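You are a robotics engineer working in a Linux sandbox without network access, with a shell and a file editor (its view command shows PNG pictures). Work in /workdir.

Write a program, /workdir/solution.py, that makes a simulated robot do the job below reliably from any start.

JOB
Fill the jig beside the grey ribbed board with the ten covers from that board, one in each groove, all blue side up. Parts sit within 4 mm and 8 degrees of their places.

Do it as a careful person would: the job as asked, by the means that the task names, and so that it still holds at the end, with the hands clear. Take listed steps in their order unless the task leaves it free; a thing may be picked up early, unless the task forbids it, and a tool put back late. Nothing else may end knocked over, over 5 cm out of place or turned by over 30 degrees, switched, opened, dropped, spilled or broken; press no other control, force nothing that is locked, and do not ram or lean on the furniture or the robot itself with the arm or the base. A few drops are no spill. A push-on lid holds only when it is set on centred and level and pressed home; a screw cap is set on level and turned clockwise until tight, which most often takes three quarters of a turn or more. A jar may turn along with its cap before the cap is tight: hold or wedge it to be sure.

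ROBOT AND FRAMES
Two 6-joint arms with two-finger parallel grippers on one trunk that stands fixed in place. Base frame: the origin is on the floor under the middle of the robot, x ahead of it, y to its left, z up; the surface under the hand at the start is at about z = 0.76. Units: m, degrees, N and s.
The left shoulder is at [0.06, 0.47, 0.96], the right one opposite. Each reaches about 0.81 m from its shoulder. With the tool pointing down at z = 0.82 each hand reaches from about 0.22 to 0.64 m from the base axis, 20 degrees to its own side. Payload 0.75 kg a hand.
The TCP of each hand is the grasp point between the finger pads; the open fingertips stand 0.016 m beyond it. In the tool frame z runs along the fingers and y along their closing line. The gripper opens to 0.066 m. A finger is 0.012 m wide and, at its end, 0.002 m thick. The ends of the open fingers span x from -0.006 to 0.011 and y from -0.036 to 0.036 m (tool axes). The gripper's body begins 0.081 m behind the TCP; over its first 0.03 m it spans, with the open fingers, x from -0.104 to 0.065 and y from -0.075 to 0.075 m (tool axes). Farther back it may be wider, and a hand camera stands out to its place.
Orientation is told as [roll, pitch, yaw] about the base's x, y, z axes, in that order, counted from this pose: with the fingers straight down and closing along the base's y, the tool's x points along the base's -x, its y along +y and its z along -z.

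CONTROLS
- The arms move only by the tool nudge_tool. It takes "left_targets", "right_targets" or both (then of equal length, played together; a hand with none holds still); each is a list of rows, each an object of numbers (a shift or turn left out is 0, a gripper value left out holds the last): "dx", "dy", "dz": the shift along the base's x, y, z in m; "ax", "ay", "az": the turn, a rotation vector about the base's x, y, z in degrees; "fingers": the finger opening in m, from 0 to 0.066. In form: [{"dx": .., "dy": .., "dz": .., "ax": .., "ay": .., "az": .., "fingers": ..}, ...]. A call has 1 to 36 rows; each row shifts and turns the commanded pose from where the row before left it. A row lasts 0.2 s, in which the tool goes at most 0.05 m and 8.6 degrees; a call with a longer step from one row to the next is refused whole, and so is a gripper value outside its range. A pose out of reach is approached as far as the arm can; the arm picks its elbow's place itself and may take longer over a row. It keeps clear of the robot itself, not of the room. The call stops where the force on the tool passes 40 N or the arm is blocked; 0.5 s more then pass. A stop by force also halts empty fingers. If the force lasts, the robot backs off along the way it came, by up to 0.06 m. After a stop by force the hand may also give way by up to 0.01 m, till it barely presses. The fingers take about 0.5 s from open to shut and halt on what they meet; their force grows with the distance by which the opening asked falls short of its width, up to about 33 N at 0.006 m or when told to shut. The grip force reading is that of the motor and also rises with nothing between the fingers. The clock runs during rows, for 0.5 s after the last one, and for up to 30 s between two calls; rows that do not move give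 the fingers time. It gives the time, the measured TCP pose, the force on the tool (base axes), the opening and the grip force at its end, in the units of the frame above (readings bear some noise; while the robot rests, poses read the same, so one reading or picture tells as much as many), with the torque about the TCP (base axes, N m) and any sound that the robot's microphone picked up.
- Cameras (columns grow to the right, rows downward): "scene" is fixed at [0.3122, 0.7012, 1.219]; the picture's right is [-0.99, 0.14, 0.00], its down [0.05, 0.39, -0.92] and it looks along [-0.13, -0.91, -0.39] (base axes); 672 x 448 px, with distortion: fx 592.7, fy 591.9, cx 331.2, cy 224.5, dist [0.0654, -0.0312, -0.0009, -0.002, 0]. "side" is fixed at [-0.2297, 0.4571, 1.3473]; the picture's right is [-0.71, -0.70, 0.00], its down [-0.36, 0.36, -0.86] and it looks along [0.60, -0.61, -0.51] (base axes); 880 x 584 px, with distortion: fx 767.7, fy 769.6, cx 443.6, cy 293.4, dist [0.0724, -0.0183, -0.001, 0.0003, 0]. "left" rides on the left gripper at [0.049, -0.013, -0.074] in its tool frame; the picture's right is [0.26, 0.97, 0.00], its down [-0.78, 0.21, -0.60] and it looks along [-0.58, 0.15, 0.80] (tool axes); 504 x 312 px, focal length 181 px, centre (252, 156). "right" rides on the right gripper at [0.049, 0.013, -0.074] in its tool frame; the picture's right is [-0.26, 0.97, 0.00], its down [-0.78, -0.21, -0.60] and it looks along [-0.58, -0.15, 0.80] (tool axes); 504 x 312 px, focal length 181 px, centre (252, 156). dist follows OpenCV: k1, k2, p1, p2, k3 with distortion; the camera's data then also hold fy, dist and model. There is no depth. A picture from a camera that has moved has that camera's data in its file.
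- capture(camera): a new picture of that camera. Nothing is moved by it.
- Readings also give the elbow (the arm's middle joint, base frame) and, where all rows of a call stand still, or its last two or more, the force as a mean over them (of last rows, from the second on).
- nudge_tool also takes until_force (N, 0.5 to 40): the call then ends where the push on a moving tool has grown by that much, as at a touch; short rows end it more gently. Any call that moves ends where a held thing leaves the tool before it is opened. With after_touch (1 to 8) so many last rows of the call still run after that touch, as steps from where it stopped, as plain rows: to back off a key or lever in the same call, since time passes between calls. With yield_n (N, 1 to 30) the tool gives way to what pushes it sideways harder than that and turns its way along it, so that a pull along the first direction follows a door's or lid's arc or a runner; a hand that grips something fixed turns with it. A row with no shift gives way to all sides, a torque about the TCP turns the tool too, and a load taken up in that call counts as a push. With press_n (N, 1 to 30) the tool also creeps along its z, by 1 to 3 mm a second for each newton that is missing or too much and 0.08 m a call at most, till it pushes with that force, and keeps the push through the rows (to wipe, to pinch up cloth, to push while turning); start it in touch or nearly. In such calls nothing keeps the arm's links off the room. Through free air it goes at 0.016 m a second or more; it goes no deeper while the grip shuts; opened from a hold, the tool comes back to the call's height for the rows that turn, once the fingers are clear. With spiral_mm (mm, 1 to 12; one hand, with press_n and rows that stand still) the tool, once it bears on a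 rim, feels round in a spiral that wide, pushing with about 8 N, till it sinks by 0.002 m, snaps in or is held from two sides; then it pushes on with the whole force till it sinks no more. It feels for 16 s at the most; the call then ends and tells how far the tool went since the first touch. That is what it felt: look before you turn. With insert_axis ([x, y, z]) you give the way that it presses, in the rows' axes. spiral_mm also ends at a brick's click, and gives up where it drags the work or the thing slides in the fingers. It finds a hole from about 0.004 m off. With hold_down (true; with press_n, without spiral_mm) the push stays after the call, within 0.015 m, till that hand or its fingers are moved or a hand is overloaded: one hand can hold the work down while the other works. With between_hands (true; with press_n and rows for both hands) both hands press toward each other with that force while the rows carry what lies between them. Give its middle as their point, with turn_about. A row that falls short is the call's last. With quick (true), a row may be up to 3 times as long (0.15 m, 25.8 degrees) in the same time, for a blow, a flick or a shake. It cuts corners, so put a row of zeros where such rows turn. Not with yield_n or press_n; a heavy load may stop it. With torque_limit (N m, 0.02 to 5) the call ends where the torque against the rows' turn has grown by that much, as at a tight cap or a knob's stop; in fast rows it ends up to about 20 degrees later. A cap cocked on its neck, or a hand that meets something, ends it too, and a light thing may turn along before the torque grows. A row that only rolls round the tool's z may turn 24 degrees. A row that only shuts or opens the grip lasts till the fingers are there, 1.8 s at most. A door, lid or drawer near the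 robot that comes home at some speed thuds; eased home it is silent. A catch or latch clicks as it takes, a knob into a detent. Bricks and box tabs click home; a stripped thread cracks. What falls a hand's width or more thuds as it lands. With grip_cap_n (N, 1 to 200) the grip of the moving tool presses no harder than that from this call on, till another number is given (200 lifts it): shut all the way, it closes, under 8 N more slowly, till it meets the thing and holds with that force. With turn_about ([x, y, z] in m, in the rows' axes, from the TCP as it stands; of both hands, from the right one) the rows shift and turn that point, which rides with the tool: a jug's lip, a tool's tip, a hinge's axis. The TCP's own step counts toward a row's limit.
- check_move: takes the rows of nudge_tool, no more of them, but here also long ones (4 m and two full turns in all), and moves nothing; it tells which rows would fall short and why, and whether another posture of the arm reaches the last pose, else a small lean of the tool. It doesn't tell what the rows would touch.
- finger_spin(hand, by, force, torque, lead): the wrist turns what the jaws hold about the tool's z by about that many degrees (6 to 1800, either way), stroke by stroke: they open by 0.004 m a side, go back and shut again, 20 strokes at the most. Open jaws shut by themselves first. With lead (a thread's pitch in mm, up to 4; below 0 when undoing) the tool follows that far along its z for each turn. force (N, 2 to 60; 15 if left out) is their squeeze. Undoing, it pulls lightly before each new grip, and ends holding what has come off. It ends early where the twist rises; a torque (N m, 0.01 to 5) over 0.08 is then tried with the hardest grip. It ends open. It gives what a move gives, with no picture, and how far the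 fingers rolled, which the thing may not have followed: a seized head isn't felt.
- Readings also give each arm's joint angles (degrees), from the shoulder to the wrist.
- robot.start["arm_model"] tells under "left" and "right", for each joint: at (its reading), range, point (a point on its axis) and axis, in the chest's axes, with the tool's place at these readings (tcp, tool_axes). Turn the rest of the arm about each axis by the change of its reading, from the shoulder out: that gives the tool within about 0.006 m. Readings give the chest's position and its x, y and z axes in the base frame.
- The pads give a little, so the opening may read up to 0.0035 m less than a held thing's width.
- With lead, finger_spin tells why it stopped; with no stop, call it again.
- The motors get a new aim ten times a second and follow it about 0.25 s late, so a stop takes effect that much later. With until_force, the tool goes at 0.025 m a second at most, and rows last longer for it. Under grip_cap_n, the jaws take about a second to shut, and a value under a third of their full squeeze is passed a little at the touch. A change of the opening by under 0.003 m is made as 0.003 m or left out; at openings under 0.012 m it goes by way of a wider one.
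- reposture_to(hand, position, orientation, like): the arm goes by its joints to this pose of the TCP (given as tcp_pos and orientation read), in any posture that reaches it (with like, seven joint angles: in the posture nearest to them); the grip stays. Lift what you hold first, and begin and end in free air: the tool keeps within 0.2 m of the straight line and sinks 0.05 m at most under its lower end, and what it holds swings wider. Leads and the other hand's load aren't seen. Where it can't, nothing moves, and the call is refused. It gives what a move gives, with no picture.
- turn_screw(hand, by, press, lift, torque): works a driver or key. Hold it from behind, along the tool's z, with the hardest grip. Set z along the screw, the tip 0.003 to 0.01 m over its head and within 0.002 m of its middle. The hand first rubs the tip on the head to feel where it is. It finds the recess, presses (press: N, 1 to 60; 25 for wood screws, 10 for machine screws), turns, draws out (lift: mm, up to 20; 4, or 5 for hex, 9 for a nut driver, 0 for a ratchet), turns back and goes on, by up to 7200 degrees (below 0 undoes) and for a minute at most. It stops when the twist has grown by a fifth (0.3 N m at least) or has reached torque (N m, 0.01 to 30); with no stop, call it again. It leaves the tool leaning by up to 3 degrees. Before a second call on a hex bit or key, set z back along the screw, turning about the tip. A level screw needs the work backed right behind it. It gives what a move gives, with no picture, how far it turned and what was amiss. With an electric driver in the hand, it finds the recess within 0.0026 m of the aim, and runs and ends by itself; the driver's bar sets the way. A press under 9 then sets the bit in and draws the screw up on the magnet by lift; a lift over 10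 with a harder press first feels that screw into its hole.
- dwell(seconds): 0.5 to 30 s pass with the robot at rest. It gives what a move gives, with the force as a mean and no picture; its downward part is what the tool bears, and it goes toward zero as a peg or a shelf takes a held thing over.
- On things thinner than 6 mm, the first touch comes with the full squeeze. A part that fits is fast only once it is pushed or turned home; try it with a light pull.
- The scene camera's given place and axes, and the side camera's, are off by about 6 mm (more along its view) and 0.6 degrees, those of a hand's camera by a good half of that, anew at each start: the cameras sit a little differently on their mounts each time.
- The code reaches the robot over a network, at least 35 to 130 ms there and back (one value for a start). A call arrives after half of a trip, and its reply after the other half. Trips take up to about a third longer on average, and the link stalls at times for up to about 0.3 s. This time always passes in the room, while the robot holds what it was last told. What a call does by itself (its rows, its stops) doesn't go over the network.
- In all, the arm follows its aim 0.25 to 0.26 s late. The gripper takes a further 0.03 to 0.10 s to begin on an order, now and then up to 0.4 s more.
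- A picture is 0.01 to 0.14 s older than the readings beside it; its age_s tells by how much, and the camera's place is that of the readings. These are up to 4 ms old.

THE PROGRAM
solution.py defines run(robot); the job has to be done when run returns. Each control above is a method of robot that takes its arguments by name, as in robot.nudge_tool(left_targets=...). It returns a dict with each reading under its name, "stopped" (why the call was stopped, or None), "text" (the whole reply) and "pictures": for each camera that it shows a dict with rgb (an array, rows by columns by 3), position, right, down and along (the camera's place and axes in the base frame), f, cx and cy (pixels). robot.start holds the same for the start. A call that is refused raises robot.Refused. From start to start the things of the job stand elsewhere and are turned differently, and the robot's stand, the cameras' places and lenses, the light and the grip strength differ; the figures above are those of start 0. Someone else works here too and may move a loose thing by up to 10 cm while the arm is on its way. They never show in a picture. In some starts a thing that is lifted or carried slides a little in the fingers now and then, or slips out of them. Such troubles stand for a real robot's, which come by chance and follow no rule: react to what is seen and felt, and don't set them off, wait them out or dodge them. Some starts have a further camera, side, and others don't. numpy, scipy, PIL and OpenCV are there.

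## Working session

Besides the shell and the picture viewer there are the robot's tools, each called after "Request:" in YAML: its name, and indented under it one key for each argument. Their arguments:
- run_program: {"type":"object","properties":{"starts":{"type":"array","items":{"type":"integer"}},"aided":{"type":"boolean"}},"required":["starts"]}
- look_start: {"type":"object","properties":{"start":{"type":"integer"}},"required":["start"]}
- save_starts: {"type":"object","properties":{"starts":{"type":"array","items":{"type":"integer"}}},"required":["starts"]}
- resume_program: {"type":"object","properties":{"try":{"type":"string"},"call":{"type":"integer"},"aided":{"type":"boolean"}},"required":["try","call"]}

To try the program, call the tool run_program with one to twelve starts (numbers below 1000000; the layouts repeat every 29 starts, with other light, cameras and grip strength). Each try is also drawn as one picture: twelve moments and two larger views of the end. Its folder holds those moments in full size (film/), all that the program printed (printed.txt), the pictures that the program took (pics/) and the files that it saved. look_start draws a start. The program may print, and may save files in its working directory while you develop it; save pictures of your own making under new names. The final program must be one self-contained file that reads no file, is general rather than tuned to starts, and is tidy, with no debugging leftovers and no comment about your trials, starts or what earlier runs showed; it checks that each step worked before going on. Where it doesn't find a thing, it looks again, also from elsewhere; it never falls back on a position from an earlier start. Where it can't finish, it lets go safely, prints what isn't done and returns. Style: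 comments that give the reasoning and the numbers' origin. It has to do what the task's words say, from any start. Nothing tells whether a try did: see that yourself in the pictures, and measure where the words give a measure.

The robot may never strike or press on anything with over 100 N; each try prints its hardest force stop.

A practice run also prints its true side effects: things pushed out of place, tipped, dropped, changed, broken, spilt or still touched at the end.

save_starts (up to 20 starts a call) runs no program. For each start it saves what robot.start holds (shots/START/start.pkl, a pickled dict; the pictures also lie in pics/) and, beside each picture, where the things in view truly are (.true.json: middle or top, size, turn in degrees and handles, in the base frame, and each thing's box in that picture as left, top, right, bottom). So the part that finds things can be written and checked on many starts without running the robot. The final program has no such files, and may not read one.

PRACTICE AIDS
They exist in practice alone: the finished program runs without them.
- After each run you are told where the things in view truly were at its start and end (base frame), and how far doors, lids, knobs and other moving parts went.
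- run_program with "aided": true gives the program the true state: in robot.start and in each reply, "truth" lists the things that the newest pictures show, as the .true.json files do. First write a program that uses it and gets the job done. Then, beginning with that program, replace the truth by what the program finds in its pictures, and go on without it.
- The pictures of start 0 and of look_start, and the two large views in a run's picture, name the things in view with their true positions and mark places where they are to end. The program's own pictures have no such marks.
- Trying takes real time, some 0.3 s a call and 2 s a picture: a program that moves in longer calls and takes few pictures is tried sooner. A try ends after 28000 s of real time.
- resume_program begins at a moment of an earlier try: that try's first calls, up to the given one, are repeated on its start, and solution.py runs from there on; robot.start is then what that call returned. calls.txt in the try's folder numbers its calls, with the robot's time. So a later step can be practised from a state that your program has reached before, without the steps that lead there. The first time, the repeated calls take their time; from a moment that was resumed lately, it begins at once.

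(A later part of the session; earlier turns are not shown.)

```bash
cd /workdir && ls -la . src && cat src/10_geom.py && cat src/30_vision.py
```

```text
.:
total 21560
drwxr-xr-x  8 agent agent     4096 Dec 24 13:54 .
drwxr-xr-x 22 root  root      4096 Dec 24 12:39 ..
-rw-r--r--  1 agent agent      822 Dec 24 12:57 a1.py
-rw-r--r--  1 agent agent     1518 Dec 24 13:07 a2.py
-rw-r--r--  1 agent agent     3139 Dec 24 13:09 a3.py
-rw-r--r--  1 agent agent     1109 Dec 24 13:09 a4.py
-rw-r--r--  1 agent agent      975 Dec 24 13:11 a5.py
-rw-r--r--  1 agent agent     1132 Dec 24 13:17 a6.py
-rw-r--r--  1 agent agent      677 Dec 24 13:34 b1.py
-rw-r--r--  1 agent agent      636 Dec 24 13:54 b10.py
-rw-r--r--  1 agent agent    35111 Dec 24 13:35 b2.pkl
-rw-r--r--  1 agent agent     1021 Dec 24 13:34 b2.py
-rw-r--r--  1 agent agent     2118 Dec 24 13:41 b3.py
-rw-r--r--  1 agent agent      911 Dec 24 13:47 b4.py
-rw-r--r--  1 agent agent      988 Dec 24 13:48 b5.py
-rw-r--r--  1 agent agent 21848802 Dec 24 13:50 b6.pkl
-rw-r--r--  1 agent agent     1653 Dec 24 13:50 b6.py
-rw-r--r--  1 agent agent      986 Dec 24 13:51 b7.py
-rw-r--r--  1 agent agent     1037 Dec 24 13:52 b8.py
-rw-r--r--  1 agent agent     1681 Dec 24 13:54 b9.py
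-rw-r--r--  1 agent agent     1638 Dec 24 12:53 base.py
-rw-r--r--  1 agent agent      723 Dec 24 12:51 c2.py
-rw-r--r--  1 agent agent      988 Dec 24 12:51 crop.py
-rw-r--r--  1 agent agent      707 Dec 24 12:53 e1.py
-rw-r--r--  1 agent agent      929 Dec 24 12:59 e2.py
-rw-r--r--  1 agent agent     1289 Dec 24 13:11 e3.py
-rw-r--r--  1 agent agent     1971 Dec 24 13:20 e4.py
-rw-r--r--  1 agent agent     1793 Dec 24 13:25 e5.py
-rw-r--r--  1 agent agent     1178 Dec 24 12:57 kin.py
-rw-r--r--  1 agent agent      444 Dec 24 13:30 ld.py
-rw-r--r--  1 agent agent      728 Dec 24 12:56 mont.py
drwxr-xr-x  2 agent agent     4096 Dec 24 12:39 pics
-rw-r--r--  1 agent agent     1145 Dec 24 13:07 plot.py
-rw-r--r--  1 agent agent     1377 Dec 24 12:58 rect.py
drwxr-xr-x 16 agent agent     4096 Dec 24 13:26 runs
drwxr-xr-x 62 agent agent     4096 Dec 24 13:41 shots
-rw-r--r--  1 agent agent     9262 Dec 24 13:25 solution.py
drwxr-xr-x  2 agent agent     4096 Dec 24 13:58 src
drwxr-xr-x  3 agent agent     4096 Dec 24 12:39 start0
-rw-r--r--  1 agent agent     1006 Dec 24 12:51 tab.py
-rw-r--r--  1 agent agent      218 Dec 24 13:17 truth.py
drwxr-xr-x  2 agent agent     4096 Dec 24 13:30 v
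-rw-r--r--  1 agent agent     2271 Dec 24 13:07 vis0.py
-rw-r--r--  1 agent agent     5103 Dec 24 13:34 vis1.py
-rw-r--r--  1 agent agent      755 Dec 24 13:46 vis2.py

src:
total 60
drwxr-xr-x 2 agent agent  4096 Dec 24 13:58 .
drwxr-xr-x 8 agent agent  4096 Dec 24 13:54 ..
-rw-r--r-- 1 agent agent  1060 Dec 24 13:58 10_geom.py
-rw-r--r-- 1 agent agent  5588 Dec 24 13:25 20_arm0.py
-rw-r--r-- 1 agent agent 17317 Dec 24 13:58 30_vision.py
-rw-r--r-- 1 agent agent 12905 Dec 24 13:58 40_arm.py
-rw-r--r-- 1 agent agent   798 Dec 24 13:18 90_dev.py
from collections import namedtuple

import cv2
import numpy as np
from scipy.spatial.transform import Rotation

MM = 1e-3
DEG = np.pi / 180


def pose(xyz=(0, 0, 0), turn=(0, 0, 0)):
    """4x4 pose from a position and a rotation vector."""
    T = np.eye(4)
    T[:3, :3] = cv2.Rodrigues(np.array(turn, float))[0]
    T[:3, 3] = xyz
    return T


def frame(R, xyz):
    T = np.eye(4)
    T[:3, :3] = Rotation.from_matrix(R).as_matrix()
    T[:3, 3] = xyz
    return T


def shift(x=0.0, y=0.0, z=0.0):
    return pose((x, y, z))


def spin(x=0.0, y=0.0, z=0.0):
    return pose(turn=(x, y, z))


def inv(T):
    return np.linalg.inv(T)


def apply(T, points):
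    return np.asarray(points) @ T[:3, :3].T + T[:3, 3]


def gap(A, B):
    """Shift and rotation vector, in outer axes, that take pose A to pose B."""
    return np.r_[B[:3, 3] - A[:3, 3], Rotation.from_matrix(B[:3, :3] @ A[:3, :3].T).as_rotvec()]


def heading(T):
    return np.arctan2(T[1, 0], T[0, 0])


def unit(v):
    return v / np.maximum(np.linalg.norm(v, axis=-1, keepdims=True), 1e-12)


# ---------------------------------------------------------------------------
# Shapes. Sizes were measured on the parts; each frame lies on the part's top,
# with x along the covers, the grooves or the board's rows.
# ---------------------------------------------------------------------------

TABLE = 0.76
BOARD_TOP = TABLE + 11 * MM
JIG_TOP = TABLE + 16 * MM
BOARD_HALF = np.array([75, 100]) * MM
JIG_HALF = np.array([36, 84]) * MM
COVER_HALF = np.array([30.3, 6.55]) * MM  # without the small nub at one end
COVER_THICK = 5 * MM                      # widest at the rim, which is on the blue side
ROWS = np.array([-38, 38]) * MM           # midway between the board's two pairs of ribs
SLOTS = np.arange(-2, 3) * 39 * MM
GROOVES = (np.arange(10) - 4.5) * 14.8 * MM
SEAT = 2 * MM                             # a seated cover stands this far proud of the jig


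def edge(a, b, step):
    """Rows of point and direction along a straight edge, given in mm."""
    a, b = np.array(a, float), np.array(b, float)
    count = int(np.linalg.norm(b - a) / step) + 2
    return np.c_[np.linspace(a, b, count) * MM, np.tile(unit(b - a), (count, 1))]


def outline(half, levels=((0, 0),)):
    """A counter-clockwise outline from one half of it, at levels of (height, inset) in mm.

    With several levels it stands for the silhouette of a solid."""
    rows = np.vstack(half)
    rows = np.vstack([rows, rows * [-1, -1, 1, -1, -1, 1]])
    inward = np.cross([0, 0, 1], rows[:, 3:])
    points = [rows[:, :3] + (inset * inward + [0, 0, z]) * MM for z, inset in levels]
    return np.stack(points, 1), rows[:, 3:]


def half_cover():
    length, radius = COVER_HALF / MM
    a = np.radians([-70, -55, -40, -28, 28, 40, 55, 70])   # the nub may hide the very end
    arc = np.c_[(length - radius + radius * np.cos(a)) * MM, radius * np.sin(a) * MM, 0 * a,
                -np.sin(a), np.cos(a), 0 * a]
    return [edge((radius - length, -radius, 0), (length - radius, -radius, 0), 2.5), arc]


HALF_JIG = [edge((36, -79, 0), (36, 79, 0), 2.5), edge((31, 84, 0), (24, 84, 0), 1.5),
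            edge((17, 76, 0), (-17, 76, 0), 2), edge((-24, 84, 0), (-31, 84, 0), 1.5)]
JIG_FACE = outline(HALF_JIG)
JIG_SOLID = outline(HALF_JIG, [(0, 0), (-16, 0)])
# The board's thin base plate, leaving out where the four ribs end.
BOARD_PLATE = outline([edge((75, -97, 0), (75, 97, 0), 3)]
                      + [edge((a, 100, 0), (b, 100, 0), 2.5)
                         for a, b in ((73, 64), (50, 26), (12, -12), (-26, -50), (-64, -73))],
                      [(-8, 0), (-11, 0)])
BLUE_FACE = outline(half_cover(), [(0, 0.25)])
ORANGE_HULL = outline(half_cover(), [(0, 0), (2.3, 0), (3.8, 1), (4.9, 3)])


def finger_edges(width):
    """The sharp edges of both fingertips that a hand's own camera sees, in the tip frame."""
    rows = []
    for side in (1, -1):
        y = side * (width / MM / 2 + 0.1)
        near, far = np.array([5.2, y, 0]), np.array([-4.3, y, 0])
        back = near + [0, 1.9 * side, 0]
        outer, inner = np.array([0.21, 0.42 * side, -1]), np.array([-0.35, 0.09 * side, -1])
        for ends in ((back + 20 * outer, back + 2 * outer), (0.8 * near + 0.2 * far, 0.2 * near + 0.8 * far),
                     (far + 2 * inner, far + 20 * inner)):
            rows.append(edge(*ends[::side], 1.3))
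    rows = np.vstack(rows)
    return rows[:, None, :3], rows[:, 3:]


def finger_corners(width, side):
    """Corners of a wedge that holds the last 60 mm of one finger, in the tip frame."""
    y = width / MM / 2
    return np.array([[x, side * (y + out), -h] for h in (0, 60)
                     for x in (5.2 + 0.21 * h, -4.3 - 0.35 * h) for out in (0, 2 + 0.45 * h)]) * MM


# ---------------------------------------------------------------------------
# Seeing
# ---------------------------------------------------------------------------

def greenness(c):
    return (c[..., 1] - c[..., 0]) / (c[..., 1] + 10)


def white_balance(rgb):
    """Gains that make the commonest light near-grey on the mat (board, glare, scale) grey.

    None is below 1, so that what is burnt out stays white."""
    rgb = cv2.blur(rgb.astype(np.float32), (3, 3))
    mat = (greenness(rgb) > 0.45) & (rgb[..., 1] > 0.8 * rgb[..., 2]) & (rgb[..., 1] > 70)
    if mat.sum() < 500:
        return np.ones(3)
    bench = cv2.fillConvexPoly(np.zeros(mat.shape, np.uint8), cv2.convexHull(cv2.findNonZero(mat.astype(np.uint8))), 1)
    logs = np.log(rgb[(bench > 0) & (rgb.min(-1) > 0.7 * np.median(rgb[mat][:, 1])) & (rgb.max(-1) < 245)])
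    tints, tint = logs - logs.mean(1, keepdims=True), np.zeros(3)
    for radius in (0.35, 0.2, 0.1, 0.1):
        close = tints[np.abs(tints - tint).max(1) < radius]
        if len(close) > 100:
            tint = np.median(close, 0)
    return np.exp(tint.max() - tint)


# count: outline points that fit; share: of those in view; doubt: what is left of the spread.
Fit = namedtuple("Fit", "pose count share doubt")


class Picture:
    """A hand camera's picture, with the camera's pose and a class for each pixel."""

    def __init__(self, shot, tip, mount, gain, width):
        rgb = np.minimum(shot["rgb"] * gain, 255).astype(np.float32)
        self.rgb = cv2.GaussianBlur(rgb, (0, 0), 0.6)
        self.focal, self.centre = shot["f"], np.array([shot["cx"], shot["cy"]]) - 0.5
        self.tip, self.mount = tip, mount

        # Colour differences over brightness hardly change with the exposure. A blue face in
        # glare is as pale as the mat in glare, so both pass here and the outline decides later.
        red, green, blue = np.moveaxis(self.rgb, -1, 0)
        top = self.rgb.max(-1)
        cyan, blueness = (green - red) / (top + 10), (blue - green) / (top + 10)
        mat = (cyan > 0.3) & (blueness < -0.05)
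        level = np.median(green[mat]) if mat.sum() > 500 else 130.0
        is_blue = (cyan > 0.055) & (((blueness > 0.05) & (cyan > 0.15) & (blue > 0.6 * level))
                                   | ((blueness > -0.075) & (blue > min(1.3 * level, 225))))
        is_orange = (red - blue > 0.12 * top + 10) & (cyan < 0.02)
        # Broad dark patches are the robot's own parts; narrow ones are only shadows.
        dark = (top < 0.7 * level) & (np.ptp(self.rgb, axis=-1) < 0.22 * level)
        dark = cv2.morphologyEx(dark.astype(np.uint8), cv2.MORPH_OPEN, np.ones((7, 7), np.uint8))
        known = 1 - cv2.dilate(dark, np.ones((3, 3), np.uint8)).astype(np.float32)
        self.classes = np.dstack([known, known * (mat & ~is_blue), known * is_blue, known * is_orange])
        self.clear = np.ones_like(known)
        for side in (1, -1):
            self.hide(apply(tip, finger_corners(width, side)))

    def hide(self, corners):
        """Leave out what lies behind a convex body."""
        hull = cv2.convexHull(np.round(self.project(corners)).astype(np.int32))
        covered = cv2.dilate(cv2.fillConvexPoly(np.zeros(self.clear.shape, np.uint8), hull, 1), np.ones((3, 3), np.uint8))
        self.clear[covered > 0] = 0
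        self.classes[covered > 0] = 0

    @property
    def camera(self):
        return self.tip @ self.mount

    def project(self, points):
        X = apply(inv(self.camera), points)
        return X[..., :2] / np.maximum(X[..., 2:], MM) * self.focal + self.centre

    @staticmethod
    def sample(image, pixels, how=cv2.INTER_LINEAR):
        pixels = pixels.astype(np.float32)
        return cv2.remap(image, pixels[..., 0], pixels[..., 1], how)

    def from_above(self, T, half, step):
        """The classes (known, mat, blue, orange) on a grid in T's plane, and the grid."""
        x, y = np.meshgrid(*[np.arange(-round(h / step), round(h / step) + 1) * step for h in half])
        grid = apply(T, np.dstack([x, y, 0 * x]))
        return np.moveaxis(self.sample(self.classes, self.project(grid)), -1, 0), grid

    def shares(self, T, half):
        """How much of a rectangle is seen, and how much of that is mat, blue and orange."""
        seen, *rest = self.from_above(T, half, min(half) / 4)[0].mean((1, 2))
        return (seen, *(share / max(seen, 1e-3) for share in rest))

    def along_ray(self, T, z):
        """T, slid along the line of sight to height z."""
        ray = T[:3, 3] - self.camera[:3, 3]
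        return shift(*(ray * (z - T[2, 3]) / ray[2])) @ T

    def fit(self, expected, shape, kind, spread, reaches, start=None, pivot=(0, 0, 0)):
        """Move a pose until the shape's outline lies on the picture's edges.

        spread: how far (x, y, z, roll, pitch, yaw about the pivot) it may be from expected.
        reaches: how many pixels to search across the outline, round by round."""
        weights, accept, over_dark = EDGES[kind]
        home = expected @ shift(*pivot)
        T = (expected if start is None else start) @ shift(*pivot)
        levels, directions = shape[0] - pivot, shape[1]
        index = np.arange(len(levels))
        mask = np.ones_like(self.clear) if kind == "finger" else self.clear if over_dark else self.classes[..., 0].copy()
        stiffness = 1 / np.r_[spread, 0.25] ** 2
        swell = 0.0   # blur and overexposure move all edges outward by the same part of a pixel
        for reach in reaches:
            pixels = self.project(apply(T, levels))
            along = unit(self.project(apply(T, levels[:, 0] + 1e-4 * directions)) - pixels[:, 0])
            normals = np.c_[-along[:, 1], along[:, 0]]
            outermost = np.einsum("nkd,nd->nk", pixels, normals).argmax(1)
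            points, pixels = levels[index, outermost], pixels[index, outermost]

            steps = np.arange(-reach - 2, reach + 2.1, 0.5)
            across = pixels[:, None] + normals[:, None] * steps[:, None]
            colours, free = self.sample(self.rgb, across, cv2.INTER_CUBIC), self.sample(mask, across) > 0.99
            drop = (colours[:, 3:-5] - colours[:, 5:-3]) @ weights
            free = free[:, :-8] & free[:, 8:]
            allowed = free & accept(colours[:, 1:-7], colours[:, 7:-1])
            steps = steps[4:-4]
            best = np.argmax(drop * allowed * (1 - 0.4 * (steps / reach) ** 2), 1)
            peak = best.clip(1, len(steps) - 2)
            before, at, after = (drop[index, peak + k] for k in (-1, 0, 1))
            offset = steps[peak] + (0.25 * (before - after) / np.minimum(before - 2 * at + after, -1e-6)).clip(-0.5, 0.5)
            found = (best == peak) & allowed[index, peak] & (at > 7)
            points, normals, targets = points[found], normals[found], (pixels + normals * offset[:, None])[found]

            scale = max(0.12 * reach, 0.3)
            for _ in range(4):
                C = inv(self.camera) @ T
                X = apply(C, points)
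                depth = np.maximum(X[:, 2:], MM)
                miss = np.sum((X[:, :2] / depth * self.focal + self.centre - targets) * normals, 1) + swell
                slope = np.c_[normals, -np.sum(normals * X[:, :2] / depth, 1)] * self.focal / depth @ C[:3, :3]
                J = np.c_[slope, np.cross(points, slope), np.ones(len(miss))]
                weight = 0.25 / (scale ** 2 + miss ** 2)   # Cauchy; neighbours err alike, hence 0.25
                away = np.r_[gap(np.eye(4), inv(home) @ T), swell]
                covariance = inv(J.T @ (J * weight[:, None]) + np.diag(stiffness))
                step = -covariance @ (J.T @ (weight * miss) + stiffness * away)
                T, swell = T @ pose(step[:3], step[3:6]), swell + step[6]
        self.debug = dict(u=pixels, tgt=targets, r=miss, grow=swell, sd=np.sqrt(np.diag(covariance)))  # DEV
        fitting, in_view = (np.abs(miss) < 0.7).sum(), (free[:, len(steps) // 2] | found).sum()
        return Fit(T @ inv(shift(*pivot)), int(fitting), fitting / max(in_view, 1), np.sqrt(np.diag(covariance))[:6])


# For each kind of edge: the mix of red, green and blue that drops across it, a test of the
# colours just inside and outside, and whether it still counts against a dark background.
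EDGES = {
    "finger": ([-0.3, -0.6, -0.1], lambda a, b: a.mean(-1) < 120, True),
    "board": ([1, 0, 0], lambda a, b: (greenness(a) < 0.25) & (greenness(b) > 0.3) & (a[..., 0] < 1.3 * a[..., 2]), False),
    "jig solid": ([1, -1, 0], lambda a, b: (greenness(a) < 0.1) & (greenness(b) > -0.05), False),
    "jig face": ([1, 0, 0], lambda a, b: a[..., 0] > a[..., 2], False),
    "blue": ([-0.5, 0, 1], lambda a, b: (a[..., 2] > a[..., 0]) & (a[..., 2] > 0.88 * a[..., 1]), True),
    "orange": ([0.7, 0, -0.7], lambda a, b: a[..., 0] > 1.15 * a[..., 2], True),
}


def calibrate_mount(shot, mount, gain, width):
    """The camera's pose in the tip frame, from the fingertips in its own picture.

    The mounts are off by up to 10 mm but turned by only about 0.3 degrees."""
    picture = Picture(shot, np.eye(4), mount, gain, width)
    spread = [4 * MM, 4 * MM, 5 * MM] + [0.25 * DEG] * 3
    fits = [picture.fit(np.eye(4), finger_edges(width), "finger", spread, (8, 5, 3, 2, 2), shift(x * MM, y * MM))
            for x in (-4, 0, 4) for y in (-3, 0, 3)]
    best = max(fits, key=lambda fit: fit.count)
    return inv(best.pose) @ mount, best.share


def matches(inside, around, grid, half, border, angles, least, count):
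    """Level poses, best first, where a rectangle and the border round it gather most evidence."""
    step = np.linalg.norm(grid[0, 1] - grid[0, 0])
    radius = int(np.linalg.norm(half + border) / step) + 1
    x, y = np.meshgrid(*[np.arange(-radius, radius + 1) * step] * 2)
    scores = []
    for angle in angles:
        u, v = x * np.cos(angle) + y * np.sin(angle), y * np.cos(angle) - x * np.sin(angle)
        beyond = np.maximum(np.abs(u) - half[0], np.abs(v) - half[1])
        body = np.clip(0.5 - beyond / step, 0, 1)
        ring = np.clip(0.5 - (beyond - border) / step, 0, 1) - body
        scores.append(sum(cv2.filter2D(evidence, -1, kernel / kernel.sum(), borderType=cv2.BORDER_CONSTANT)
                          for evidence, kernel in ((inside, body), (around, ring))))
    scores, found = np.array(scores), []
    while len(found) < count and scores.max() > least:
        turn, *at = np.unravel_index(scores.argmax(), scores.shape)
        T = pose(grid[tuple(at)], (0, 0, angles[turn]))
        found.append(T)
        near = (np.abs(apply(inv(T), grid)[..., :2]) < 1.5 * half).all(-1)
        alike = np.abs(np.sin(angles - angles[turn])) < 0.7
        scores[alike[:, None, None] & near] = -np.inf
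    return found


def like_pose(T, reference):
    """T or T turned by half a turn, whichever points more like the reference; all parts allow both."""
    return T if T[:3, 0] @ reference[:3, 0] >= 0 else T @ spin(z=np.pi)


def find_boards(picture, around, radius, spread, swing=90):
    """Fits of boards within a radius of a pose and turned from it by at most swing degrees."""
    plane = shift(*around[:2, 3], TABLE + 4 * MM)
    (known, mat, _, orange), grid = picture.from_above(plane, np.full(2, radius + 0.13), 3 * MM)
    angles = heading(around) + np.arange(-swing, swing, 3) * DEG
    found = []
    for T in matches(known - 4 * mat - orange, mat - 0.4 * (known - mat - orange), grid,
                     BOARD_HALF, 15 * MM, angles, 0.15, 3):
        T = shift(z=BOARD_TOP - plane[2, 3]) @ T
        fit = picture.fit(T, BOARD_PLATE, "board", spread, (9, 5, 3, 2, 2), pivot=apply(inv(T), picture.tip[:3, 3]))
        _, mat, _, orange = picture.shares(fit.pose @ shift(z=-8 * MM), BOARD_HALF - 5 * MM)
        if fit.count >= 30 and fit.share > 0.5 and mat < 0.08 and orange < 0.3:
            found.append(fit)
    return found


def find_jigs(picture, around, radius, spread, swing=90):
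    """Fits of jigs within a radius of a pose and turned from it by at most swing degrees."""
    plane = shift(*around[:2, 3], JIG_TOP - 4 * MM)
    (known, mat, blue, orange), grid = picture.from_above(plane, np.full(2, radius + 0.11), 2.5 * MM)
    grey = known - mat - blue - orange
    angles = heading(around) + np.arange(-swing, swing, 3) * DEG
    found = []
    for T in matches(orange + 0.7 * blue - 3 * mat - 0.6 * grey, 0.7 * mat - orange, grid,
                     JIG_HALF, 12 * MM, angles, 0.3, 4):
        T = shift(z=JIG_TOP - plane[2, 3]) @ T
        pivot = apply(inv(T), picture.tip[:3, 3])
        rough = picture.fit(T, JIG_SOLID, "jig solid", spread, (12, 7, 4, 2), pivot=pivot)
        fit = picture.fit(T, JIG_FACE, "jig face", spread, (3, 2, 2), rough.pose, pivot)
        _, mat, blue, orange = picture.shares(fit.pose, JIG_HALF - [2 * MM, 9 * MM])
        if fit.count >= 50 and fit.share > 0.65 and mat < 0.08 and blue + orange > 0.5:
            found.append(fit)
    return found


def fit_cover(picture, expected, blue, spread, start=None, pivot=(0, 0, 0)):
    shape, kind = (BLUE_FACE, "blue") if blue else (ORANGE_HULL, "orange")
    return picture.fit(expected, shape, kind, spread, (6, 4, 2, 2), start, pivot)


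def spot_covers(picture, plane, half, blue, swing=90):
    """Rough poses of covers of one colour in a rectangle of a plane."""
    (known, _, is_blue, is_orange), grid = picture.from_above(plane, half + COVER_HALF[0], 1.5 * MM)
    colour = is_blue if blue else is_orange
    found = matches(colour - 0.3 * (known - colour), -colour, apply(inv(plane), grid),
                    COVER_HALF - MM, 5 * MM, np.arange(-swing, swing, 6) * DEG, 0.25, 16)
    return [plane @ T for T in found]
```

```bash
cd /workdir && cat src/40_arm.py && cat src/90_dev.py && cat ld.py && cat truth.py && cat mont.py
```

```text
# ---------------------------------------------------------------------------
# Moving. Poses are those of the tip frame: tool axes, midway between the
# ends of the fingers.
# ---------------------------------------------------------------------------

TIP = shift(3 * MM, 0, 16 * MM)
FINGERS_DOWN = np.diag([-1.0, 1.0, -1.0, 1.0])
JOINTS = [0, 1, 3, 4, 5, 6]   # the third of the seven that are read never moves
WRIST = 0.216                 # from the wrist's centre to the fingertips
EASY_REACH = 0.585            # shoulder to wrist; the elbow is straight at 0.606
FULL_REACH = 0.598
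TRAVEL_HEIGHT = 0.80          # the tallest thing near the work, a hand roller, ends at 0.785
OPEN = 0.066

# Friction lets each joint rest anywhere in a band round its command. The bands' middles and
# half widths were measured; the shoulder's is worth 20 mm at the fingertips. So every exact
# move ends with a run-up, which brings each joint to a known edge of its band.
BAND_MIDDLE = np.array([0.0, 1.3, 0.22, 0.0, -0.05, 0.0]) * DEG
BAND_HALF = np.array([0.15, 1.05, 0.25, 0.1, 0.1, 0.15]) * DEG
RUN_UP = np.array([1.0, -4.0, -2.2, 1.2, 1.2, 1.2]) * DEG   # from about 25 mm above


class Setback(Exception):
    """A step didn't work out; the scene has to be looked at anew."""


class Arm:
    """One arm, its gripper and its camera."""

    def __init__(self, robot, side):
        self.robot, self.side = robot, side
        model = robot.start["arm_model"][side]
        chest = frame(np.array(robot.start["chest axes"]).T, robot.start["chest position"])
        self.zero = np.radians(model["at"])[JOINTS]
        self.limits = np.radians(model["range"])[JOINTS]
        self.points = apply(chest, np.array(model["point"])[JOINTS])
        self.axes = unit(np.array(model["axis"])[JOINTS] @ chest[:3, :3].T)
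        self.home = chest @ frame(np.array(model["tool_axes"]).T, model["tcp"]) @ TIP
        self.shoulder = self.points[1]
        self.outward = np.sign(self.shoulder[1])

        # The hand truly is tilted by some degrees about its tips and some millimetres higher or
        # lower than it reads. Both are learned from the level tops of the board and the jig.
        self.tilt, self.lift = np.eye(4), 0.0
        self.doubt = np.array([6 * MM, 3 * DEG])
        self.middle = {"down": BAND_MIDDLE.copy(), "level": BAND_MIDDLE.copy()}
        self.held = None   # the Cover in the fingers, in the tip frame
        self.read(robot.start)
        self.aim = self.q.copy()

        shot = robot.start["pictures"][side]
        camera = frame(np.array([shot["right"], shot["down"], shot["along"]]).T, shot["position"])
        self.gain = white_balance(shot["rgb"])
        self.mount, self.mount_share = calibrate_mount(shot, inv(self.tip) @ camera, self.gain, self.width)

    # Kinematics

    def forward(self, q):
        """The tip's pose as it reads at joint angles q, and its Jacobian."""
        T, points, axes = np.eye(4), [], []
        for point, axis, angle in zip(self.points, self.axes, q - self.zero):
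            points.append(apply(T, point))
            axes.append(T[:3, :3] @ axis)
            step = pose(turn=axis * angle)
            step[:3, 3] = point - step[:3, :3] @ point
            T = T @ step
        T = T @ self.home
        return T, np.vstack([np.cross(axes, T[:3, 3] - np.array(points)).T, np.transpose(axes)])

    def true_pose(self, q):
        T = self.forward(q)[0]
        return frame(self.tilt[:3, :3] @ T[:3, :3], T[:3, 3] + [0, 0, self.lift])

    @property
    def tip(self):
        return self.true_pose(self.q)

    def as_read(self, T):
        return frame(self.tilt[:3, :3].T @ T[:3, :3], T[:3, 3] - [0, 0, self.lift])

    def solve(self, target, q):
        """The joint angles near q for a true pose, or None."""
        target = self.as_read(target)
        for _ in range(60):
            T, J = self.forward(q)
            miss = gap(T, target)
            if np.abs(miss).max() < 1e-6:
                return q
            step = np.linalg.solve(J.T @ J + 1e-6 * np.eye(6), J.T @ miss)
            q = q + step * min(1, 0.4 / np.abs(step).max())
        return None

    def stretch(self, target):
        """How far the wrist is from the shoulder at a pose."""
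        return np.linalg.norm(target[:3, 3] - WRIST * self.tilt[:3, :3].T @ target[:3, 2] - self.shoulder)

    def posture(self, target):
        """Joint angles for a pose with the fingers down, or level and toward the other arm; or None."""
        if self.stretch(target) > FULL_REACH:
            return None
        wrist = apply(target, [0, 0, -WRIST]) - self.shoulder
        waist = -self.outward * np.arctan2(wrist[1], wrist[0])
        if target[2, 2] < -0.5:
            guess = [waist, 0.5, 1.4, 0, 1.2, waist + self.outward * heading(target @ FINGERS_DOWN)]
        else:
            guess = [waist, 0.5, 2.3, 2.2, 1.4, -1.3 if target[0, 0] < 0 else 1.85]
        q = self.solve(target, np.array(guess))
        if q is None:
            return None
        q = (q + np.pi) % (2 * np.pi) - np.pi
        inside = (q > self.limits[:, 0] + 5 * DEG) & (q < self.limits[:, 1] - 5 * DEG)
        return q if inside.all() else None

    # Readings and pictures

    def read(self, reply):
        """Joint angles and pose are both rounded; together they give the joints more finely."""
        def reading(name):
            return reply[f"{self.side}_{name}"]

        turn = Rotation.from_euler("xyz", reading("orientation"), degrees=True).as_matrix()
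        tip = frame(turn @ FINGERS_DOWN[:3, :3], reading("tcp_pos")) @ TIP
        q = np.radians(reading("joint angles"))[JOINTS]
        T, J = self.forward(q)
        weight = 1 / np.repeat([1e-4, 8e-4], 3)
        A = np.vstack([J * weight[:, None], np.eye(6) / 5e-4])
        self.q = q + np.linalg.lstsq(A, np.r_[gap(T, tip) * weight, np.zeros(6)], rcond=None)[0]
        self.width = reading("width")

    def look(self):
        shot = self.robot.capture(camera=self.side)["pictures"][self.side]
        return Picture(shot, self.tip, self.mount, self.gain, self.width)

    def spread(self):
        """How far a level thing may seem to be from where it is expected, seen from this hand."""
        height, tilt = self.doubt
        return np.array([20 * MM, 20 * MM, height, tilt, tilt, 6 * DEG])

    def level(self, picture, fit, height):
        """Correct the hand's pose so that a fitted top is level and at its known height."""
        turn = spin(*np.cross(fit.pose[:3, 2], [0, 0, 1]))
        pivot = shift(*picture.tip[:3, 3])
        change = pivot @ turn @ inv(pivot)
        rise = height - (change @ fit.pose)[2, 3]
        self.tilt, self.lift = turn @ self.tilt, self.lift + rise
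        # The errors drift with the posture, so some doubt always comes back.
        self.doubt = np.hypot([fit.doubt[2], fit.doubt[3:5].max()], [1.2 * MM, 0.8 * DEG])
        picture.tip = self.tip
        return shift(z=rise) @ change @ fit.pose

    # Motion

    def take_over(self):
        """Make the robot's commanded pose the measured one, so that it is known from here on."""
        tcp = self.forward(self.q)[0] @ inv(TIP)
        angles = Rotation.from_matrix((tcp @ FINGERS_DOWN)[:3, :3]).as_euler("xyz", degrees=True)
        self.aim = self.q.copy()
        self.read(self.robot.reposture_to(hand=self.side, position=tcp[:3, 3].tolist(), orientation=angles.tolist(),
                                          like=np.insert(np.degrees(self.q), 2, 0).tolist()))

    def play(self, aims, width=None):
        """Command the joints through these angles, as rows of at most 30 mm and 7 degrees."""
        rows = []
        last = self.forward(self.aim)[0] @ inv(TIP)
        for aim in aims:
            whole = gap(last, self.forward(aim)[0] @ inv(TIP))
            count = 1 + int(max(np.linalg.norm(whole[:3]) / (30 * MM), np.linalg.norm(whole[3:]) / (7 * DEG),
                                np.abs(aim - self.aim).max() / (7 * DEG)))
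            for q in np.linspace(self.aim, aim, count + 1)[1:]:
                T = self.forward(q)[0] @ inv(TIP)
                step = gap(last, T)
                rows.append(dict(zip(("dx", "dy", "dz", "ax", "ay", "az"), np.r_[step[:3], step[3:] / DEG].tolist())))
                last = T
            self.aim = aim.copy()
        if width is not None:
            rows[0]["fingers"] = width
        for first in range(0, len(rows), 36):
            reply = self.robot.nudge_tool(**{f"{self.side}_targets": rows[first:first + 36]})
            self.read(reply)
            lost = self.held is not None and not self.grips_cover()
            if lost:
                self.held = None
            if reply["stopped"]:
                self.aim = self.q.copy()
                raise Setback(f"the {self.side} arm stopped: {reply['stopped']}")
            if lost:
                self.take_over()
                raise Setback(f"the cover left the {self.side} hand")

    def grips_cover(self):
        """A cover is 13 mm wide, and the pads give by up to 3.5 mm."""
        return 8.5 * MM < self.width < 15 * MM

    def set_fingers(self, width):
        self.play([self.aim] * 3, width)

    def bands(self, q):
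        return self.middle["down" if self.forward(q)[0][2, 2] < -0.5 else "level"]

    def line(self, start, goal):
        """Joint angles from start to goal that keep the fingertips on a straight line."""
        ends = self.true_pose(start)[:3, 3], self.true_pose(goal)[:3, 3]
        count = 1 + int(max(np.linalg.norm(ends[1] - ends[0]) / (55 * MM), np.abs(goal - start).max() / (12 * DEG)))
        path = []
        for s in np.linspace(0, 1, count + 1)[1:]:
            q = start + (goal - start) * s
            on_line = self.solve(frame(self.true_pose(q)[:3, :3], ends[0] + (ends[1] - ends[0]) * s), q)
            path.append(q if on_line is None or np.abs(on_line - q).max() > 40 * DEG else on_line)
        return path

    def shifted(self, q, vector):
        """Joint angles with the hand shifted from where it is at q; q itself if that is out of reach."""
        moved = self.solve(shift(*vector) @ self.true_pose(q), q)
        return q if moved is None else moved

    def rising(self, path):
        """Commands for a path on which the shoulder may have to lift: at the upper edge of its band."""
        return [q - self.bands(q) - BAND_HALF * [0, 1, 1, 0, 0, 0] for q in path]

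    def withdraw(self, vector):
        """Straight away from the work."""
        self.play(self.rising([self.q] + self.line(self.q, self.shifted(self.q, vector))))

    def travel(self, target):
        """The commands that carry the hand over the bench to above a pose, and the posture there."""
        goal = self.posture(target)
        if goal is None:
            raise Setback(f"a pose is out of the {self.side} arm's reach")
        start, end = (self.shifted(q, [0, 0, max(TRAVEL_HEIGHT - self.true_pose(q)[2, 3], 0) + 15 * MM])
                      for q in (self.q, goal))
        return self.rising([self.q, start] + self.line(start, end)), goal

    def pass_through(self, target, width=None):
        self.play(self.travel(target)[0], width)

    def go(self, target, width=None):
        """To a pose, within some millimetres."""
        path, goal = self.travel(target)
        self.run_up(goal, width, before=path)

    def run_up(self, q, width=None, before=(), back=0.0, learn=0.7):
        """Bring every joint to q from a known side, from back metres behind if asked; then ease the
        commands into the bands' middles, since a joint at the edge of its band creeps on."""
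        start = RUN_UP + self.shifted(q, -back * self.true_pose(q)[:3, 2]) - q
        side = np.sign(start)
        start = side * np.maximum(np.abs(start), 0.6 * np.abs(RUN_UP))
        middle = self.bands(q)
        aim = q - middle - side * BAND_HALF
        steps = [aim + start * s for s in (1, 1, 0.75, 0.55, 0.4, 0.27, 0.16, 0.07, 0, 0)]
        self.play([*before, *steps, q - middle], width)
        middle += learn * (self.q - q).clip(-1.5 * DEG, 1.5 * DEG)
        middle[:] = middle.clip(BAND_MIDDLE - 2 * DEG, BAND_MIDDLE + 2 * DEG)

    def settle(self, target, tolerance, width=None, back=0.0):
        """To a pose close by, within a tolerance along the tool's axes. The joints stick and slip by
        about 0.7 mm each time, so the run-up is repeated till the readings are right."""
        goal = self.solve(target, self.q)
        if goal is None:
            raise Setback(f"a pose is out of the {self.side} arm's reach")
        for attempt in range(12):
            self.run_up(goal, width, back=back, learn=0.4)
            miss = apply(inv(target), self.tip[:3, 3])
            note("   settle", attempt, miss / MM)  # DEV
            if (np.abs(miss) < np.array(tolerance) * (1 + attempt / 10)).all():
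                return
        raise Setback(f"the {self.side} hand doesn't come to its place")
import pickle as _pk, copy as _cp
class Spy:
    """Development only: records calls and replies (pictures are kept by the runner)."""
    def __init__(s, r): s._r = r; s.log = []; s.start = r.start; s.Refused = r.Refused
    def __getattr__(s, name):
        f = getattr(s._r, name)
        def call(**kw):
            d = f(**kw)
            e = {k: v for k, v in d.items() if k not in ('pictures',)}
            if d.get('pictures'):
                e['pictures'] = {c: dict(p, rgb=cv2.imencode('.png', p['rgb'])[1]) for c, p in d['pictures'].items()}
            s.log.append((name, _cp.deepcopy(kw), e)); return d
        return call
def run(robot):
    spy = Spy(robot)
    try: _run(spy)
    finally:
        _pk.dump((robot.start, spy.log), open('log.pkl', 'wb'))
        print('\n' * 4000)
import pickle,cv2,numpy as np
def load(path):
    st,log=pickle.load(open(path+'/log.pkl','rb'))
    out=[];last=st
    for i,(n,kw,r) in enumerate(log):
        if n=='capture':
            cam=kw['camera'];c=dict(r['pictures'][cam]);c['rgb']=cv2.imdecode(c['rgb'],1)
            out.append(dict(i=i,cam=cam,c=c,read=last,truth=r.get('truth')))
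        elif 'left_tcp_pos' in r or 'right_tcp_pos' in r: last={**last,**r}
    return st,log,out
import json,glob,numpy as np
def truth(s):
    T={}
    for f in glob.glob(f'shots/{s}/pics/*.true.json'):
        for t in json.load(open(f))['things']: T[(t['name'],tuple(t['centre']))]=t
    return list(T.values())
import sys
from PIL import Image,ImageDraw
def mont(files,out,cols=3,z=1.0,crop=None):
    ims=[]
    for f in files:
        im=Image.open(f).convert('RGB') if isinstance(f,str) else Image.fromarray(f)
        if crop: im=im.crop(crop)
        im=im.resize((int(im.width*z),int(im.height*z)),Image.BICUBIC)
        if isinstance(f,str): ImageDraw.Draw(im).text((2,2),f.split('/')[-1],fill=(255,255,0))
        ims.append(im)
    w=max(i.width for i in ims);h=max(i.height for i in ims)
    W=Image.new('RGB',(w*cols,h*((len(ims)+cols-1)//cols)))
    for i,im in enumerate(ims): W.paste(im,((i%cols)*w,(i//cols)*h))
    W.save(out)
if __name__=='__main__':
    mont(sys.argv[4:],sys.argv[1],int(sys.argv[2]),float(sys.argv[3]))
```

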